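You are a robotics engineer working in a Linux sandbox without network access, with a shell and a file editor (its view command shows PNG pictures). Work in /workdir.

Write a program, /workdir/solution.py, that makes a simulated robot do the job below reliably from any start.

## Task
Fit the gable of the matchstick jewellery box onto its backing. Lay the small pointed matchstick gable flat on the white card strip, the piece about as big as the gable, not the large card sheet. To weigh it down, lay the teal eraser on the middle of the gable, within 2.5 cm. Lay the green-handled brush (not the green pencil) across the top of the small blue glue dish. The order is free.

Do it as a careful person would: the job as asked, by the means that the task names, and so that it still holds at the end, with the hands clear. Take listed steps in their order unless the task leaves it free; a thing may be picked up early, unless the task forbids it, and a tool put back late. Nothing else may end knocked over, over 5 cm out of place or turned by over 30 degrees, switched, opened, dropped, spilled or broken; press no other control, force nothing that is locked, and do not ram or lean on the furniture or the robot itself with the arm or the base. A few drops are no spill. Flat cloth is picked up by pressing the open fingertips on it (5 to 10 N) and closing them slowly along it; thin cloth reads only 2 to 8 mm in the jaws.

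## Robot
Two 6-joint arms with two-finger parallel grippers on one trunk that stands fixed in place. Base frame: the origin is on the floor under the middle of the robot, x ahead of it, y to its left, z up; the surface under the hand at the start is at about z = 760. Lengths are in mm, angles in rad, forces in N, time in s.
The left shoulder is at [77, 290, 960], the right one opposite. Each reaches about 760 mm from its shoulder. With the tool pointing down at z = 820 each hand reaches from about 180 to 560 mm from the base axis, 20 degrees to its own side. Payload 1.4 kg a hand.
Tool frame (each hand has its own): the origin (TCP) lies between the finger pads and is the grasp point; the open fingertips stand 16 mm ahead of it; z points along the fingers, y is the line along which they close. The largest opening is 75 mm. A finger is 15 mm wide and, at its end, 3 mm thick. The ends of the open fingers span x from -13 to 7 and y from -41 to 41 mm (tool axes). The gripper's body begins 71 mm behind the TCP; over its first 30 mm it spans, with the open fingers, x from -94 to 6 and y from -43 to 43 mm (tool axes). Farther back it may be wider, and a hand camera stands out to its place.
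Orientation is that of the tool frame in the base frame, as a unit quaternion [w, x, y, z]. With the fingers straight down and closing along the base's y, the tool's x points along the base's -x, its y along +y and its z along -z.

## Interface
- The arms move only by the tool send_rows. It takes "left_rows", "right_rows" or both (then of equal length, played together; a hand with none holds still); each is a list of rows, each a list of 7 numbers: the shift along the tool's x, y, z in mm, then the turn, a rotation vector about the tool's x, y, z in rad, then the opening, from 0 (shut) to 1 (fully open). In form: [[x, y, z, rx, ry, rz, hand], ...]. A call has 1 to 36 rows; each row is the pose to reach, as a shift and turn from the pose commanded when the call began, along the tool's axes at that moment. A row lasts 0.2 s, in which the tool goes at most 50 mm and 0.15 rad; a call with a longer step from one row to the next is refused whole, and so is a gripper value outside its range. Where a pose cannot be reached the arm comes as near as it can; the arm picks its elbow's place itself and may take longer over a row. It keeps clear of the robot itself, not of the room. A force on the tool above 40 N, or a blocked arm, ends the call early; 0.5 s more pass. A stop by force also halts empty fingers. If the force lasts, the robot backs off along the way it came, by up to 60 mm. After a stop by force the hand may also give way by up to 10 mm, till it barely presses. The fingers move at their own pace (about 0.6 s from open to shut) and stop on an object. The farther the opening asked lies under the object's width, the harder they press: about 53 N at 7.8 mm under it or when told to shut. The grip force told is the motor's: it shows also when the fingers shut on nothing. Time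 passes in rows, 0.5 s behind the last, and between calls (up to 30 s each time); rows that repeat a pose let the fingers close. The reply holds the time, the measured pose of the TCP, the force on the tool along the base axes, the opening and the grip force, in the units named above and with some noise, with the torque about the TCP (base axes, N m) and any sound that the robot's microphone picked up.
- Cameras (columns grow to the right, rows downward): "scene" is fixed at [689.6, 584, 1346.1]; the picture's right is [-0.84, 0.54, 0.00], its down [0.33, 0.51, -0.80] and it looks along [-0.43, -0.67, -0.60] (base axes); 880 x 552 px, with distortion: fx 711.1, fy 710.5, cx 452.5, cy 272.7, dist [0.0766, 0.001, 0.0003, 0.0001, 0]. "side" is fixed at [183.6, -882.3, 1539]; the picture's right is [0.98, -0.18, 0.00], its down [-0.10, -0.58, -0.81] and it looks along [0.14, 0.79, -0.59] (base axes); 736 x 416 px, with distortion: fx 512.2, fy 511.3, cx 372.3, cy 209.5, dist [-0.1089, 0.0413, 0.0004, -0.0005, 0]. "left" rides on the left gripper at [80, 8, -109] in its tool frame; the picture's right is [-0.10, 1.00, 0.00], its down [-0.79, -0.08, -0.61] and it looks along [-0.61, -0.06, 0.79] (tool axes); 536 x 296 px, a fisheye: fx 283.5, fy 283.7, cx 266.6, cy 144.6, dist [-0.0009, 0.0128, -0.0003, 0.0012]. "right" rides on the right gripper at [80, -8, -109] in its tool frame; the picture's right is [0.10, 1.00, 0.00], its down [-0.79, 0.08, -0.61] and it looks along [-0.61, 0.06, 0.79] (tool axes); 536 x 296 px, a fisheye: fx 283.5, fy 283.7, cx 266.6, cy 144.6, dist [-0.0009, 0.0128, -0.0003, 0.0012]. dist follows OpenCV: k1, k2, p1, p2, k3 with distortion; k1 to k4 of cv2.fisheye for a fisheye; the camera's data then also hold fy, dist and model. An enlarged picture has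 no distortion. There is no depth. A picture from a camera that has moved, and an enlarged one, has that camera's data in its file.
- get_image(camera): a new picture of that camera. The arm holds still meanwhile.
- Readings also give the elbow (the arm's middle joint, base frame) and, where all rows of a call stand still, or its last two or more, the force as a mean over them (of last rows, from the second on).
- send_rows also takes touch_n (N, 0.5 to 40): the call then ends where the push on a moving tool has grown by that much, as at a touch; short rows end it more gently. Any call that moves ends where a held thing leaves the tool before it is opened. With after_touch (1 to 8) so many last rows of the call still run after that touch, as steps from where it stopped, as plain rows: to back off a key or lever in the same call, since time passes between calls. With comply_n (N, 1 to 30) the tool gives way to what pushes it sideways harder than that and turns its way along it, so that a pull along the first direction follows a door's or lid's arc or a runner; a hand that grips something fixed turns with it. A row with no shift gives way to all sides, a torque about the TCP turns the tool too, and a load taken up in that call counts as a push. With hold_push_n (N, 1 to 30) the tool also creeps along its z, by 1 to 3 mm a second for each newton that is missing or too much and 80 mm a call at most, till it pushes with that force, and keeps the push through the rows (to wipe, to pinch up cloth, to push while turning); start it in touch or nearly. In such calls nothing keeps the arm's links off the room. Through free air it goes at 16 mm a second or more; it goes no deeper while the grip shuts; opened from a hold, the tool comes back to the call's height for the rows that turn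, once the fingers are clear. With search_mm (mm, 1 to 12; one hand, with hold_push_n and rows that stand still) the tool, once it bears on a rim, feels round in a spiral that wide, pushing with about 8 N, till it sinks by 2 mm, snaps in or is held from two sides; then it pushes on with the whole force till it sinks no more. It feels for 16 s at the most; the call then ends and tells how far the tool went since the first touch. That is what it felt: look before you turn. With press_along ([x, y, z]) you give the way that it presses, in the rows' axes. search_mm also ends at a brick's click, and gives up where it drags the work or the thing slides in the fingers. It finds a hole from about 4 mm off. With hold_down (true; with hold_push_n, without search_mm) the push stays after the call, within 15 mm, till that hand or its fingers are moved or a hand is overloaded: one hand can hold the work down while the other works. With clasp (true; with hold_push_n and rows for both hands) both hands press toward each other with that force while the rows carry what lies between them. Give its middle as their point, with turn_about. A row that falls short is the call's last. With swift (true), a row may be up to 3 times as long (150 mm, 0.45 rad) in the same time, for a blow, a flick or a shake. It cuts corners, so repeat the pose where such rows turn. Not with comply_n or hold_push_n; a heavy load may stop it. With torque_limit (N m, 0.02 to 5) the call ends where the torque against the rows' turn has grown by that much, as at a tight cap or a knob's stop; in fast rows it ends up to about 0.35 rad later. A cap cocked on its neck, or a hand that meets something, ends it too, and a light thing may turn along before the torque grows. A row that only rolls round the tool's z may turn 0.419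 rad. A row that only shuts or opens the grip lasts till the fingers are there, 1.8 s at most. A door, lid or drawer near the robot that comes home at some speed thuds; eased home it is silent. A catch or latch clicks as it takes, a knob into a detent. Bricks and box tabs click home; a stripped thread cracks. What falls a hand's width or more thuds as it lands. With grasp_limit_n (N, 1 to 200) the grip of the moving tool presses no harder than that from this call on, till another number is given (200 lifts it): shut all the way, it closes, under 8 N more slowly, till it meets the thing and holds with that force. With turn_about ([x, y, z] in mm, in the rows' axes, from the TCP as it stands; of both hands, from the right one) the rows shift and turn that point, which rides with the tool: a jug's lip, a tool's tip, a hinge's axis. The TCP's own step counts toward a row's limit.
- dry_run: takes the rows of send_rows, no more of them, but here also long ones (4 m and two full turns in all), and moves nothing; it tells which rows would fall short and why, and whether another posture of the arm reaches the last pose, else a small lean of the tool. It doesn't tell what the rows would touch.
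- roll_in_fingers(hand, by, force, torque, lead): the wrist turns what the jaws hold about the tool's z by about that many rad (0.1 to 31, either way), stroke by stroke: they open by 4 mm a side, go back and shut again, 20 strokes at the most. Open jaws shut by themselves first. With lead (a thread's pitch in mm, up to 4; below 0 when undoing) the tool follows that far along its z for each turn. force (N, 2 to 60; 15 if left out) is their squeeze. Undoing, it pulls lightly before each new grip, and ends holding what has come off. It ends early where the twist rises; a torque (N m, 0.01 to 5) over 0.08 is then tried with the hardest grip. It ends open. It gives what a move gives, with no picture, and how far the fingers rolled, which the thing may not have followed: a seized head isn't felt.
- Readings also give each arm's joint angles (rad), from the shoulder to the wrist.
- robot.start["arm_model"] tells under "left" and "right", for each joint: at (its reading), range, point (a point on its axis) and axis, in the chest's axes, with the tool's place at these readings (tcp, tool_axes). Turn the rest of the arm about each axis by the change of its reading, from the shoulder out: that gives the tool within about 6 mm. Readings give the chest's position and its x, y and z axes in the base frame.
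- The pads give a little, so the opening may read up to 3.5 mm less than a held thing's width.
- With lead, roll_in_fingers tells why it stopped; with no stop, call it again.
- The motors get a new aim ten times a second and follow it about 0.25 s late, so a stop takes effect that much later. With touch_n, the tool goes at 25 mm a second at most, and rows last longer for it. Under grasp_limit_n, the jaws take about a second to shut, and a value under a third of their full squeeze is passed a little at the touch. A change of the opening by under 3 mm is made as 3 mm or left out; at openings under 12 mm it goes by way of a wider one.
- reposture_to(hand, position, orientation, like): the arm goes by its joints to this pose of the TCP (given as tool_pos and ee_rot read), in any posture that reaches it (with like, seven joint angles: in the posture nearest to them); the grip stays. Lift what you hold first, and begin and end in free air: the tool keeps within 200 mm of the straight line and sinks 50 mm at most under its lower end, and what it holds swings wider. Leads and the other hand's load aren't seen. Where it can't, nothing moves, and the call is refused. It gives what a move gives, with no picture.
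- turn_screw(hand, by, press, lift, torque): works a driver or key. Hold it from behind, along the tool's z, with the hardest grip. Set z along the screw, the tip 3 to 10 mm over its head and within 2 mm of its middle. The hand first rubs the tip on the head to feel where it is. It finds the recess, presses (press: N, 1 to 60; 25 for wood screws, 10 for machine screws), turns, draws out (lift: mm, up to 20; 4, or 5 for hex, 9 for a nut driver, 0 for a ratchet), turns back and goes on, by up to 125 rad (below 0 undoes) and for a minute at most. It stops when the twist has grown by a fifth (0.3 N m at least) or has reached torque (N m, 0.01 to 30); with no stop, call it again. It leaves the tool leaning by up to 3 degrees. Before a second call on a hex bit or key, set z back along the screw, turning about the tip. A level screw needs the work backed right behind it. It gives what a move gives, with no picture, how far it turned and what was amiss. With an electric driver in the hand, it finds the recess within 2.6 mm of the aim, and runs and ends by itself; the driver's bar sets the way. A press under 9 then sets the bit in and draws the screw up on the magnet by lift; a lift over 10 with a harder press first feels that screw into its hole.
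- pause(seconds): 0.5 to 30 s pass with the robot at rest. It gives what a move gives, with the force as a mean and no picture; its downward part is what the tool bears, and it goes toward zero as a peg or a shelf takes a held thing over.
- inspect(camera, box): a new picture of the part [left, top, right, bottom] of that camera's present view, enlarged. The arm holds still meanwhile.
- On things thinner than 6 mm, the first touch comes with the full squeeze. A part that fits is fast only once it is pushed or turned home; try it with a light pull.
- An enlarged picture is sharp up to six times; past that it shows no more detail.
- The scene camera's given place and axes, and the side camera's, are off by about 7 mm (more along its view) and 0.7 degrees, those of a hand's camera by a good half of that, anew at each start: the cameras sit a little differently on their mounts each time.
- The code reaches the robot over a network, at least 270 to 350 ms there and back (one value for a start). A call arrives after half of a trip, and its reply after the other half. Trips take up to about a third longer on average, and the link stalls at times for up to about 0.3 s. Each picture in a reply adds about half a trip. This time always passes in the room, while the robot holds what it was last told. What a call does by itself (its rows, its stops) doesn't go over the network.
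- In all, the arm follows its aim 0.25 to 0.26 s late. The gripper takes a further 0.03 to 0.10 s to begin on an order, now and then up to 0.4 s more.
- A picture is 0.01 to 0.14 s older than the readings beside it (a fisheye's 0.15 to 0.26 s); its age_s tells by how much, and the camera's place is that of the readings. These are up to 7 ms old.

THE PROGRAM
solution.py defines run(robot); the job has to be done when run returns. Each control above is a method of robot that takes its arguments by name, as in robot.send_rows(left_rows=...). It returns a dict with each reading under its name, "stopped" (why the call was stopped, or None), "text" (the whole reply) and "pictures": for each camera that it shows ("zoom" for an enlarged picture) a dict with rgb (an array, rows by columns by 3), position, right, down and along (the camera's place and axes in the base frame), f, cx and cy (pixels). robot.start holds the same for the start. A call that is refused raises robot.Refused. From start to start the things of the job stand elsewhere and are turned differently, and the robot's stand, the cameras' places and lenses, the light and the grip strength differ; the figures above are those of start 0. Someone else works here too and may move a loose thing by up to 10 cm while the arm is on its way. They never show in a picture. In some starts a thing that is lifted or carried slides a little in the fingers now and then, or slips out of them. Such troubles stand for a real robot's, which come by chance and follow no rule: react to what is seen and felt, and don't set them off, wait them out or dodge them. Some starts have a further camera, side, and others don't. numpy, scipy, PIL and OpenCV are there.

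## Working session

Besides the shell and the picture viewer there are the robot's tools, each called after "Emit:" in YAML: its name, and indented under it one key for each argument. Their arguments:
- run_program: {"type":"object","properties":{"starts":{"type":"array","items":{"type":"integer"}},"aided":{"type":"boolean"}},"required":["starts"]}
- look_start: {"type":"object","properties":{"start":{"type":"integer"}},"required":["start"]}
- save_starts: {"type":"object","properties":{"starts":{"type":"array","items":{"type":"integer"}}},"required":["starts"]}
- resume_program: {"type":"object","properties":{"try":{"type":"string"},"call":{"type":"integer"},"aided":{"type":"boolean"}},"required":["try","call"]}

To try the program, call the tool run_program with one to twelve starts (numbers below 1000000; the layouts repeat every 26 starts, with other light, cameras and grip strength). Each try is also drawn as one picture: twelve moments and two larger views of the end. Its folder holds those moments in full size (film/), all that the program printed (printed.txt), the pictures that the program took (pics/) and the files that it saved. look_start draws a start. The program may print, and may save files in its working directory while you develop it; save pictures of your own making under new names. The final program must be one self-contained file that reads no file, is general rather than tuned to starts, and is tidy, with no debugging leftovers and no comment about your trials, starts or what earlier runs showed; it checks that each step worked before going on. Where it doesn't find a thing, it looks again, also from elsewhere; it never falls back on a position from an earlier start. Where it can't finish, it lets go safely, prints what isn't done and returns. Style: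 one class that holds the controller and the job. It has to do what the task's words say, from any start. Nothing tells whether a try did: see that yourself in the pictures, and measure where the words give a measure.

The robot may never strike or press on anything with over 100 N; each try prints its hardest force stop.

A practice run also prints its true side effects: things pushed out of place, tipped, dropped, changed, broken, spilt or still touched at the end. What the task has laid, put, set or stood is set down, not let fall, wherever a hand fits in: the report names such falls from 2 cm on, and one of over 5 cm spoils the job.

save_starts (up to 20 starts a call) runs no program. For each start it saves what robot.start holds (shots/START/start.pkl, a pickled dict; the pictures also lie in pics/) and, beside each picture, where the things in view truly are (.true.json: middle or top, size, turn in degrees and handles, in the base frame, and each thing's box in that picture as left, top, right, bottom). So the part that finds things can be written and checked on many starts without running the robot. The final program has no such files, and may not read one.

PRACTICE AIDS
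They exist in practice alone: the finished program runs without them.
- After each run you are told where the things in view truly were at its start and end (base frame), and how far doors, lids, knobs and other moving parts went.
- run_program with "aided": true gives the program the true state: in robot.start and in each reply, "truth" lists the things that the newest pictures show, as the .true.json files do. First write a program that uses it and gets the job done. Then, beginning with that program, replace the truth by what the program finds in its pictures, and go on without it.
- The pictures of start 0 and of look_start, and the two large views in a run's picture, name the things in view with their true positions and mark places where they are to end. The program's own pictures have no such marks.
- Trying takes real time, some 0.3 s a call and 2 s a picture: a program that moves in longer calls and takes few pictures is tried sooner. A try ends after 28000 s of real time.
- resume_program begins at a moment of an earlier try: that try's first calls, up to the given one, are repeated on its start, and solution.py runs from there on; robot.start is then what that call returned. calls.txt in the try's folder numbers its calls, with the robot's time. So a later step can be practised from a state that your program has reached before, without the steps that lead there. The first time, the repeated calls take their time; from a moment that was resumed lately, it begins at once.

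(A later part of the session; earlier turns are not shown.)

```bash
cd /workdir/runs; cat 011_start11/notes.txt; awk '{$1=$1};1' 011_start11/moves.txt | cut -d'q' -f1 | sed -n 8,75p
```

```text
7 p4 find gable score=0.86 place=[286. -33. 344.]
7 p4 find card score=0.75 place=[411.  98.   6.]
7 p4 find eraser score=0.84 place=[465. 107. 271.]
7 p4 find brush score=0.7 place=[ 331. -159.  144.]
7 p4 find dish score=0.84 place=[ 523. -125.   -6.]
7 p4 plan brush right grip=[4. 0. 0.] pitch=0.0 goal=[ 523. -125.  120.] top=787.0 cost=3.96 final=1.0
13 p5 spot gable 130 score=0.89 by=[-2.5  1.4  4. ]
13 p6 level right misfit=0.08 seen=1.0 lean=[0.7 1.1] z=2.54
19 p7 spot brush 130 score=0.77 by=[ 2.8 -0.4  4. ]
23 p8 spot brush 25 score=0.83 by=[ 3.3 -1.5  0. ]
25 p9 spot brush 15 score=0.81 by=[12.2 -0.6  0. ]
31 p10 spot brush 15 score=0.81 by=[-12.5  -0.7   0. ]
34 p11 spot brush 15 score=0.81 by=[12.   1.6  0. ]
39 p11 bear before=1.39 now=0.89 force=6.8
41 p11 bear before=0.89 now=0.89 force=6.9
46 p11 grip opening=7.2 z=-1.0
54 p12 spot dish 25 score=0.78 by=[  0.5   5.1 -24. ]
57 p13 spot dish 15 score=0.76 by=[  0.   0. -24.]
61 p13 bear before=2.0 now=-1.3 force=3.8
63 p13 bear before=-1.3 now=-1.7 force=5.1
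75 p14 spot brush 45 score=0.79 by=[-16.7   5.    0. ]
75 p14 spot dish 45 score=0.75 by=[  2.9  -4.6 -24. ]
75 p14 check brush offset=[  13.     3.4 -162. ]
75 p14 plan gable left grip=[  5.8   0.9 270. ] pitch=0.0 goal=[411.  98.  96.] top=760.3 cost=5.58 final=1.0
84 p15 spot gable 130 score=0.89 by=[-11.8  -6.7  -3.6]
84 p16 level left misfit=0.09 seen=1.0 lean=[ 0.6 -4. ] z=3.01
88 p17 spot gable 25 score=0.91 by=[-1.2  0.7  0. ]
88 p18 level left misfit=0.1 seen=1.0 lean=[ 0.2 -0.2] z=0.51
91 p19 spot gable 15 score=0.91 by=[-0.6  1.9  1. ]
96 p19 bear before=0.46 now=-0.74 force=4.9
97 p19 bear before=-0.74 now=-0.94 force=6.4
102 p19 grip opening=49.6 z=-1.1
116 p20 held gable score=0.91 by=[-0.8  2.1  1. ]
116 p20 spot card 25 score=0.83 by=[-15.6   4.7   0. ]
121 p21 held gable score=0.91 by=[ 0.9 -1.1 -1. ]
121 p21 spot card 25 score=0.85 by=[ 2.8 -2.3  0. ]
128 p22 held gable score=0.91 by=[0. 0. 1.]
128 p22 spot card 15 score=0.52 by=[0.3 3.  6. ]
132 p22 bear before=3.0 now=-1.2 force=5.0
134 p22 bear before=-1.2 now=-1.3 force=5.9
146 p23 spot eraser 45 score=0.83 by=[ -2.2 -11.    0. ]
146 p23 spot gable 45 score=0.89 by=[-1.4 -3.9  1. ]
146 p23 spot card 45 score=0.46 by=[ 3.6 21.7 -3. ]
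146 p23 spot card 130 score=0.42 by=[ 3.6 21.7 -2. ]
150 p24 find card score=0.52 place=[ 535. -370.  174.]
150 p25 find card score=0.59 place=[ 267. -161.   90.]
154 p26 find card score=0.37 place=[487. -46. 127.]
157 p27 find card score=0.44 place=[621. 286.  95.]
160 p28 find card score=0.54 place=[ 259. -167.   89.]
163 p29 find card score=0.6 place=[ 557. -380.    0.]
170 p30 find card score=0.32 place=[ 553. -188.  119.]
172 p31 find card score=0.59 place=[ 576. -375.    0.]
176 p32 find card score=0.63 place=[244. 132.  92.]
179 p33 find card score=0.59 place=[ 579. -367.    6.]
188 p34 spot eraser 45 score=0.85 by=[-2. -2. -2.]
188 p34 spot gable 45 score=0.89 by=[0. 0. 0.]
188 p34 check eraser offset=[  6.8 -51.2 172. ]
188 p34 plan eraser left grip=[0. 0. 0.] pitch=0.0 goal=[402.  98. 367.] top=763.5 cost=2.94 final=1.0
192 p35 spot eraser 130 score=0.83 by=[-2.1  4.   1. ]
195 p36 spot eraser 25 score=0.82 by=[-2. -0.  1.]
197 p37 spot eraser 15 score=0.81 by=[-1.  0.  0.]
205 p37 grip opening=21.4 z=1.91
220 p38 held eraser score=0.7 by=[ 5.  -0.6 -1. ]
220 p38 spot gable 25 score=0.83 by=[ 0.  0. -1.]
227 p39 held eraser score=0.74 by=[0.1 1.  0. ]
227 p39 spot gable 15 score=0.63 by=[0.1 1.  1. ]
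232 p39 bear before=0.3 now=-1.0 force=4.5
234 p39 bear before=-1.0 now=-1.1 force=5.7
244 p40 spot eraser 45 score=0.86 by=[ 3.  -0.3  0. ]
244 p40 spot gable 45 score=0.57 by=[-2.2 -1.7 -1. ]
244 p40 check eraser offset=[  1.8  -2.2 -90. ]
253 p41 spot brush 45 score=0.78 by=[1.9 1.2 1. ]
253 p41 spot dish 45 score=0.74 by=[ -2.4  -1.5 -24. ]
253 p41 check brush offset=[  11.5    8.6 -137. ]
261 p42 spot eraser 45 score=0.84 by=[-1.   0.1  0. ]
261 p42 spot gable 45 score=0.55 by=[ 0.1  1.  -1. ]
261 p42 spot card 45 score=0.4 by=[ 7.4 30.1 -9. ]
261 p42 spot card 130 score=0.4 by=[-14.1 -66.5  83. ]
265 p43 find card score=0.53 place=[ 537. -370.  174.]
265 p44 find card score=0.56 place=[ 268. -165.   90.]
269 p45 find card score=0.34 place=[485. -40. 126.]
271 p46 find card score=0.43 place=[621. 282.  95.]
274 p47 find card score=0.52 place=[ 259. -166.   88.]
278 p48 find card score=0.58 place=[ 545. -381.    3.]
284 p49 find card score=0.33 place=[ 554. -189.  122.]
287 p50 find card score=0.57 place=[ 567. -375.    0.]
290 p51 find card score=0.58 place=[244. 133.  93.]
293 p52 find card score=0.61 place=[ 578. -368.   10.]
302 p53 spot eraser 45 score=0.86 by=[ 1.  -0.1  0. ]
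302 p53 spot gable 45 score=0.58 by=[0. 0. 1.]
302 p53 check eraser offset=[  1.7  -3.2 -90. ]
306 p53 PRINT Done: the brush on the dish.
306 p53 PRINT Done: the gable on the card.
306 p53 PRINT Done: the eraser on the gable.
25 r z16 miss [-0.4 0.9 -0. 0.3 0.1 0.1] F [-0.3 -0.1 0.8] 
27 r z16 miss [-0.9 -1.5 -3.4 -0.2 0.2 0.4] F [ 2.3 -0.5 -0.3] 
28 r z16 miss [-2.2 -0.4 -2.4 -0. 0.2 0.4] F [ 3.1 0.6 -1.9] 
30 r z16 miss [-2.3 -0.6 -0.9 -0. 0.2 0.3] F [ 0.4 0. -1.3] 
31 r z16 miss [-0.3 -0.3 0.4 0.1 -0.1 0.1] F [-0.2 0.3 -1.4] 
33 r z16 miss [ 3. 3.1 4.9 0. -0.6 -1. ] F [-2.4 -0.8 1.3] 
34 r z16 miss [ 1.1 0.3 0.4 -0. 0. -0.2] F [-2.4 -1.5 0.9] 
38 r z0 miss [ 2.7 -0.1 1.4 0.3 0.1 0. ] F [ 1.9 -0.4 1.7] 
48 r z39 miss [-2.7 -3.3 -7.8 0. 0.3 0.6] F [-0.8 0.3 -2.5] 
49 r z39 miss [0.2 0. 0. 0. 0. 0.3] F [-0.6 -0.9 -1.4] 
54 r z39 miss [ 0.9 -0.3 0.5 0.4 0.2 -0. ] F [-6.4 -3.2 0.4] 
54 r z39 miss [ 0.9 -0.3 0.5 0.4 0.2 -0. ] F [-6.4 -3.2 0.4] 
56 r z39 miss [ 0.7 1.9 -1.2 -0.6 0.1 -0.3] F [-5.7 -2.5 -0.3] 
57 r z35 miss [ 0.8 0.2 0.9 -0.2 0.2 -0.2] F [1.7 1.5 0.4] 
60 r z27 miss [-0.4 -1.9 2. -0.3 -0. 0.3] F [-2.8 -0.1 0.7] 
68 r z65 miss [ -4.1 -2.4 -19.2 -0.1 0.1 1.8] F [ 1.7 1.6 -1.2] 
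69 r z65 miss [ 1.7 -0.6 2.1 0.3 -0.1 0.1] F [-2.9 -1. -1.9] 
75 r z80 miss [-1.1 -0. 1. 0.1 -0.2 0.6] F [3.8 2.3 0.1] 
75 r z80 miss [-1.1 -0. 1. 0.1 -0.2 0.6] F [3.8 2.3 0.1] 
79 r z175 miss [ 0.4 2.1 1.9 -0.9 1.1 -0.3] F [4.1 1.4 0.7] 
84 l z65 miss [ 1. -0.8 2.2 -0.1 0.4 0.4] F [-1.7 5.6 -0.3] 
84 l z65 miss [ 1. -0.8 2.2 -0.1 0.4 0.4] F [-1.7 5.6 -0.3] 
87 l z30 miss [ 1.4 -1.9 3.2 0.1 -0.3 0.6] F [-0.7 -0.1 1.9] 
88 l z30 miss [-1. -0.5 -0.1 -0.6 0.1 -0.2] F [-0.9 0.4 1.8] 
91 l z11 miss [-0.9 0. -0.4 -0.4 0.1 0.1] F [0.7 0.1 1.3] 
94 l z0 miss [ 0.8 -2.1 0.5 -0.3 0.2 0. ] F [-0.7 -0.5 1.2] 
103 l z24 miss [ -5.6 9.6 -18.5 0.2 -1.9 -2.2] F [ 1.1 0.2 -2. ] 
105 l z24 miss [ 0. -1.6 2.6 -0. 0.5 0.2] F [ 0.6 -1. -1.4] 
116 l z24 miss [ 0.8 0.4 1.7 -0. 0.3 0. ] F [-4.8 1.3 0.9] 
116 l z24 miss [ 0.8 0.4 1.7 -0. 0.3 0. ] F [-4.8 1.3 0.9] 
116 l z24 miss [ 0.8 0.4 1.7 -0. 0.3 0. ] F [-4.8 1.3 0.9] 
116 l z24 miss [ 0.8 0.4 1.7 -0. 0.3 0. ] F [-4.8 1.3 0.9] 
118 l z24 miss [ -2.4 2.9 -11.1 0.9 -1.4 1.1] F [ 2.6 -1.5 -0.6] 
120 l z24 miss [ 1.8 0.3 2.8 0. 0.4 -0.3] F [ 3.9 -2.3 -0.5] 
121 l z24 miss [-0.9 0.1 2.2 -0.1 0.1 0. ] F [-1.4 2. -0.9] 
123 l z24 miss [ 0.3 -0.4 -2.6 -0.4 -0.5 0.2] F [ 5.1 -1.2 -0.7] 
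124 l z8 miss [ 2.1 -1.5 4.6 -0.2 0.6 -0.6] F [ 3.3 -1.1 0.1] 
126 l z8 miss [ 1.4 -1. 2.7 0.1 0.6 -0.6] F [ 0.9 -0.3 0.2] 
127 l z8 miss [-2.2 0.7 -0.8 0.2 -0.4 0.3] F [-5.7 2.8 0.8] 
128 l z8 miss [-0.9 0. -0.3 0.3 -0.1 0.1] F [-4.6 1.9 0.5] 
131 l z0 miss [ 2.3 -1.2 3. 0.5 0.4 -0.3] F [-1.3 0.5 2.3] 
140 l z65 miss [ -7. 5.5 -16.3 0.2 -1.9 1.7] F [ 1.7 -1.5 -0.9] 
141 l z65 miss [-1.6 1.8 -2.6 -0.1 -0.2 0.6] F [-1. -0.5 -0.8] 
143 l z80 miss [2.6 0.2 4.5 0.3 0.6 0.1] F [-3.1 1.9 -2. ] 
145 l z80 miss [ 2. 0. 4.6 -0.2 0.5 0.1] F [-4.1 2.1 -0.3] 
146 l z80 miss [ 1.7 -0.5 1.9 -0.2 0.6 0.2] F [0.7 0.2 0.7] 
150 l z175 miss [ 2.8 -2.6 -3.2 -0.1 -0.9 0.4] F [3.3 0.2 0.2] 
154 l z130 miss [-4.1 1.9 3.8 -0.3 0.3 -0.5] F [-4.5 2.1 -1. ] 
157 l z130 miss [ 0.9 0.7 -5.8 0.3 -0.9 0.4] F [ 4.2 -1.4 -0.1] 
160 l z130 miss [ 3.1 3.6 -0.3 -0.4 0.9 0.3] F [ 3.5 -1.2 1.3] 
163 l z130 miss [-2. -2.1 5.1 0. -0.1 -1.1] F [-3.6 4.2 -1.3] 
167 l z175 miss [-2.7 -2. -0.2 0.3 -0.5 1. ] F [ 0.4 -0.2 -0.9] 
170 r z130 miss [-2.3 -1. 2.4 0.5 -0.3 0.3] F [-4.6 -3.3 -1.8] 
172 r z130 miss [ 0.7 0.3 -3.4 -0.5 -0.3 0. ] F [5.3 1.5 0.8] 
176 r z130 miss [ 3.3 0.4 -0.7 0.3 1.2 -0.4] F [-1.4 -0.4 -0.2] 
179 r z130 miss [-2.6 -1.6 2.6 -0. -0.7 0.6] F [-3.8 -4. -1.4] 
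183 r z175 miss [-2. 1. -3.6 -0.2 -0.3 -0.7] F [-3.3 1. -2.6] 
186 l z80 miss [2.6 3. 4.6 0.5 0.9 0.1] F [-5.8 2.6 -0.4] 
188 l z80 miss [-0.1 -0.9 0.8 -0.4 -0.1 0.1] F [-3.7 1.5 0.3] 
192 l z65 miss [-1.5 -0.9 -1.2 0.4 -0.3 -0.1] F [ 1.9 -1.8 1.6] 
194 l z30 miss [ 2.1 -2. 3.9 -0.7 0. 0.3] F [ 0.4 -0.8 0.9] 
195 l z30 miss [-0.9 0.4 -2.2 -0.4 0.2 -0.3] F [-3.3 1.1 0.9] 
197 l z20 miss [ 0.1 -1.1 -0.1 -0.1 0.2 0. ] F [ 4. -3.7 0.2] 
200 l z6 miss [-0.2 -0.9 2.6 0.1 0. 0. ] F [-1.8 0.5 2. ] 
202 l z6 miss [-0.2 -1. 0.4 0. 0.2 0.2] F [ 0.1 -0.9 2. ] 
207 l z30 miss [ -4.7 3. -11.9 0. -0.7 -1.1] F [ 1.5 -0.6 -2.8] 
208 l z30 miss [ 0.7 -0.2 0.9 0.2 0. 0. ] F [-1.4 0.7 -2.4] 
217 l z30 miss [-4.5 2.7 -7.6 -0.1 -0.9 0.9] F [ 0.3 0.7 -0.9] 
```

```bash
cd /workdir/dev; wc -l vis.py ctl.py dbg.py; cat vis.py
```

```text
  233 vis.py
  670 ctl.py
   32 dbg.py
  935 total
from itertools import product

import cv2
import numpy as np
from scipy import ndimage
from scipy.optimize import least_squares
from scipy.spatial.transform import Rotation

TABLE = 760.0
HUES = {'green': (130, 24), 'teal': (177, 17), 'blue': (214, 18), 'wood': (22, 36)}


def prism(outline, low, high):
    """Corners of an upright prism whose outline is mirrored about its x axis."""
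    return np.array([(x, side * y, z) for x, y in outline for side in (1, -1) for z in (low, high)], float)


def ring(radius, z):
    turn = np.linspace(0, 2 * np.pi, 32, endpoint=False)
    return np.c_[radius * np.cos(turn), radius * np.sin(turn), np.full(32, z)]


# Each thing is a list of parts (colour layer, weight, convex body, bodies whose overlap is a hole),
# about its middle and over what it lies on. x points to the apex, the bristles, the bare rubber.
GABLE = prism([(-19.5, 34), (-12, 36), (-2, 30.5), (30.5, 0)], 1, 2.5)
SHAPES = {
    'gable': [('wood', 4, GABLE, []),
              ('red', 1, GABLE, [prism([(-30, 37), (-17, 36), (-7, 27.5), (24, 0)], 1, 2.5)])],
    'card': [('pale', 1, prism([(-34, 18.5), (34, 18.5)], 0, 0), [])],
    'eraser': [('teal', 3, prism([(-29.5, 11), (9, 11)], 1, 12), []),
               ('pale', 1, prism([(9, 10.5), (31, 10.5)], 10, 12), [])],
    'brush': [('green', 2, prism([(-95, 2), (-40, 3.3), (10, 4), (46, 3.2)], 4, 4), []),
              ('wood', 1, prism([(80, 3), (90, 3), (95, 1.5)], 4, 4), [])],
    'dish': [('blue', 1, np.r_[ring(34.5, 27), ring(30, 0)], [ring(33.5, 27), ring(30, 10)])],
}
# Middles of the gable's match heads, from the middle of its base.
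HEADS = np.array([
    [6.47, 34.78], [9.72, 33.25], [12.08, 31.12], [15.69, 29.29], [18.6, 26.98], [20.65, 24.31],
    [23.28, 21.84], [26.12, 19.29], [28.57, 16.7], [31.74, 14.18], [34.56, 11.45], [37.31, 8.83],
    [39.98, 6.25], [44.1, 3.66], [47.78, 0.95], [43.87, -1.95], [40.23, -4.45], [37.5, -7.08],
    [34.58, -9.94], [32.3, -12.58], [29.4, -15.44], [27.16, -17.86], [24.9, -20.6], [22.06, -23.12],
    [19.09, -25.51], [16.38, -28.06], [12.13, -29.87], [9.68, -32.11], [5.66, -34.19]])
BASE_TO_MIDDLE = 19.5


def spin(yaw):
    return Rotation.from_euler('z', yaw, degrees=True).as_matrix()


def project(pic, points):
    """Pixel (column, row) of base-frame points in a picture."""
    offset = np.asarray(points, float) - pic['position']
    x, y, z = (offset @ pic[axis] for axis in ('right', 'down', 'along'))
    k = pic.get('dist')
    if pic.get('model') == 'fisheye':
        r = np.maximum(np.hypot(x, y), 1e-9)
        t = np.arctan2(r, z)
        scale = t * np.polyval([*k[::-1], 1], t * t) / r
    else:
        z = np.maximum(z, 1e-3)
        r2 = np.minimum((x * x + y * y) / (z * z), 1.5)
        scale = (1 if k is None else np.polyval([k[4], k[1], k[0], 1], r2)) / z
    return np.stack([pic['cx'] + pic['f'] * x * scale, pic['cy'] + pic.get('fy', pic['f']) * y * scale], -1)


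def layers_of(pic):
    """Soft masks of the things' colours, the log brightness and what the black robot leaves free."""
    if 'layers' in pic:
        return pic['layers']
    rgb = cv2.GaussianBlur(pic['rgb'].astype(np.float32), (0, 0), 0.6)
    level = np.percentile(rgb.mean(2), 70)
    lit = rgb[rgb.mean(2) > 0.6 * level][::7]
    rgb /= np.median(lit / lit.mean(1, keepdims=True), 0)
    hue, saturation, value = cv2.split(cv2.cvtColor(rgb, cv2.COLOR_RGB2HSV))
    vivid = np.clip((saturation * value / (value + 0.15 * level) - 0.12) / 0.18, 0, 1)
    layers = {name: vivid * np.clip((width - abs((hue - middle + 180) % 360 - 180)) / 8 + 0.5, 0, 1)
              for name, (middle, width) in HUES.items()}
    r, g, b = cv2.split(rgb + 8)
    layers['red'] = np.clip(((r - g) / (r + g) - 0.5 * np.maximum(g - b, 0) / (g + b) - 0.12) / 0.3, 0, 1)
    black = ndimage.binary_opening((value < 0.36 * level) & (vivid < 0.5), iterations=2)
    layers['free'] = ~ndimage.binary_dilation(black, iterations=3)
    layers['grey'] = layers['free'] * (1 - cv2.dilate(vivid, np.ones((5, 5))))
    layers['pale'] = np.log(rgb.min(2) + 10)
    pic['layers'] = {name: layer.astype(np.float32) for name, layer in layers.items()}
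    return pic['layers']


def slopes(image):
    return [cv2.Scharr(image, cv2.CV_32F, *order) / 32 for order in ((1, 0), (0, 1))]


def silhouette(part, yaw, eye, plane, radius, step):
    """A part as seen from eye, drawn on the level plane at that height over its support."""
    size = (2 * radius + 1) * step * 2

    def hull(points):
        points = points @ spin(yaw).T
        flat = eye[:2] + (points[:, :2] - eye[:2]) * (eye[2] - plane) / (eye[2] - points[:, 2:])
        corners = cv2.convexHull(np.int32((flat * 2 + size / 2 - 0.5) * 16))
        return cv2.fillConvexPoly(np.zeros((size, size), np.float32), corners, 1, shift=4)

    mask = hull(part[2])
    if part[3]:
        mask *= 1 - np.prod([hull(hole) for hole in part[3]], 0)
    return cv2.resize(mask, (2 * radius + 1,) * 2, interpolation=cv2.INTER_AREA)


def match(pic, name, middle, span, yaws, step, support, unseen):
    """Best place of a thing within span of middle: (x, y, yaw) and a score of up to 1.

    Coloured parts score by their overlap, pale ones by how much of their outline is an edge.
    Parts that are hidden or outside the picture count as missing with the weight unseen.
    """
    parts = SHAPES[name]
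    plane = parts[0][2][:, 2].max()
    radius = int((max(np.hypot(*part[2][:, :2].T).max() for part in parts) + 10 + plane) / step)
    reach = np.ceil(np.broadcast_to(span, 2) / step).astype(int)
    xs, ys = (middle[i] + step * np.arange(-reach[i] - radius, reach[i] + radius + 1) for i in (0, 1))
    grid = np.stack(np.broadcast_arrays(xs[None], ys[:, None], support + plane), -1)
    pixels = project(pic, grid).astype(np.float32)
    eye = pic['position'] - [middle[0], middle[1], support]
    blur = 0.35 * step * pic['f'] / np.linalg.norm(eye)

    def flat(layer, border=cv2.BORDER_CONSTANT):
        return cv2.remap(cv2.GaussianBlur(layers_of(pic)[layer], (0, 0), blur), pixels, None, cv2.INTER_LINEAR,
                         borderMode=border)

    def overlap(image, stamp):
        return cv2.matchTemplate(image, stamp, cv2.TM_CCORR)

    free = flat('free')
    maps = {part[0]: flat(part[0]) * free for part in parts}
    if 'pale' in maps:
        grey = flat('grey')
        edges = slopes(cv2.GaussianBlur(flat('pale', cv2.BORDER_REPLICATE), (0, 0), 0.7))
        edges = [edge * grey / np.hypot(np.hypot(*edges), 0.012) for edge in edges]
    rim = cv2.getStructuringElement(cv2.MORPH_ELLIPSE, (2 * round(9 / step) + 1,) * 2)
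    best = (np.array([*middle[:2], 0.0]), -1.0)
    for yaw in yaws:
        gained = possible = 0
        for part in parts:
            mask = silhouette(part, yaw, eye, plane, radius, step)
            if part[0] == 'pale':
                outline = slopes(mask)
                length = np.hypot(*outline)
                seen = overlap(grey, length) / length.sum()
                score = sum(map(overlap, edges, outline)) / length.sum()
            else:
                seen = overlap(free, mask) / mask.sum()
                inside = overlap(maps[part[0]], mask) / mask.sum()
                around = overlap(maps[part[0]], cv2.dilate(mask, rim)) / mask.sum()
                score = seen * 2 * inside / (seen + 2 * around - inside + 0.01)
            gained = gained + part[1] * score
            possible = possible + part[1] * (seen + unseen * (1 - seen))
        score = gained / possible
        row, column = np.unravel_index(score.argmax(), score.shape)
        if score[row, column] > best[1]:
            best = np.array([xs[column + radius], ys[row + radius], yaw]), float(score[row, column])
    return best


def locate(pic, name, middle, span, yaw=None, support=TABLE, unseen=0.5):
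    """Coarse, then fine search for a thing; yaw, if given, limits it to nearby turns."""
    period = {'dish': 1, 'card': 180}.get(name, 360)
    coarse = np.arange(0, period, 6) if yaw is None else yaw + np.arange(-18, 19, 6)
    place, _ = match(pic, name, middle, span, coarse[:period], 3, support, unseen)
    return match(pic, name, place, 7, (place[2] + np.arange(-6, 6.1, 1))[:period], 1, support, unseen)


def head_pattern(blur):
    """Points round the gable's match heads, about its middle, and how red each looks at that blur."""
    step = max(0.3, blur / 2)
    grid = np.stack(np.meshgrid(np.arange(-10, 62, step), np.arange(-48, 48, step)), -1)
    sticks = HEADS + [90, 0]
    sticks /= np.linalg.norm(sticks, axis=1, keepdims=True)
    offsets = grid[:, :, None] - HEADS
    along = np.clip((offsets * sticks).sum(-1), -1.4, 1.4)
    outside = np.linalg.norm(offsets - along[..., None] * sticks, axis=-1).min(-1) - 1.57
    red = ndimage.gaussian_filter(np.clip(0.5 - outside / step, 0, 1), blur / step)
    near = outside < 2.5 + 2.5 * blur
    return np.c_[grid[near] - [BASE_TO_MIDDLE, 0], np.zeros(near.sum())], red[near]


def fit_gable(pic, place, support=TABLE):
    """Position and axes of the gable's mid-plane from its match heads, the misfit and the share seen."""
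    pose = np.array([0, 0, np.radians(place[2]) * 50, place[0], place[1], support + 1.6])

    def sample(image, points, pose):
        axes = Rotation.from_euler('zyx', pose[2::-1] / 50)
        return ndimage.map_coordinates(image, project(pic, axes.apply(points) + pose[3:]).T[::-1], order=1)

    for blur in (2, 1, 0.4):
        points, red = head_pattern(blur)
        pixels = 0.92 * blur * pic['f'] / np.linalg.norm(pose[3:] - pic['position'])
        image = cv2.GaussianBlur(layers_of(pic)['red'], (0, 0), pixels)
        free = sample(layers_of(pic)['free'], points, pose)
        fit = least_squares(
            lambda shift: np.r_[(sample(image, points, pose + shift - 1) - red) * free, 0.02 * (shift - 1)],
            np.ones(6), diff_step=0.02, max_nfev=25)
        pose = pose + fit.x - 1
    axes = Rotation.from_euler('zyx', pose[2::-1] / 50).as_matrix()
    return pose[3:], axes, np.sqrt(2 * fit.cost / (free.sum() + 1)), free @ red / red.sum()


def fingertip(pic, guess, scale):
    """Pixel of the middle of a fingertip's end, near guess; scale is in pixels a mm."""
    left, top = np.maximum(guess - 16 * scale, 0).astype(int)
    window = pic['rgb'][top:int(guess[1] + 20 * scale), left:int(guess[0] + 16 * scale)].max(2)
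    window = cv2.GaussianBlur(window.astype(np.float32), (0, 0), 0.7)
    dark, bright = np.percentile(window, [4, 70])
    blobs = ndimage.label(ndimage.binary_opening(window < dark + 0.4 * (bright - dark)))[0]
    rows, columns = np.nonzero(blobs == 1 + np.bincount(blobs[-2], minlength=2)[1:].argmax())
    if not len(rows):
        return guess + 16 * scale
    end = rows < rows.min() + 1.5 * scale
    return np.array([left + columns[end].mean(), top + rows[end].mean()])


def hide(pic, name, place, support):
    """Mark the part of a picture that a thing covers, so that it counts as unseen in later searches."""
    corners = np.concatenate([part[2] for part in SHAPES[name]]) @ spin(place[2]).T + [*place[:2], support]
    cover = np.zeros(pic['rgb'].shape[:2], np.uint8)
    cv2.fillConvexPoly(cover, cv2.convexHull(np.int32(project(pic, corners))), 1)
    for layer in ('free', 'grey'):
        layers_of(pic)[layer] *= 1 - cv2.dilate(cover, np.ones((7, 7)))


def outline(name, place):
    """Points round a thing, seen from above."""
    corners = cv2.convexHull(np.concatenate([part[2][:, :2] for part in SHAPES[name]]).astype(np.float32))[:, 0]
    points = [np.linspace(a, b, int(np.linalg.norm(b - a) / 8) + 1, endpoint=False)
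              for a, b in zip(corners, np.roll(corners, -1, 0))]
    return np.concatenate(points) @ spin(place[2])[:2, :2].T + place[:2]
```

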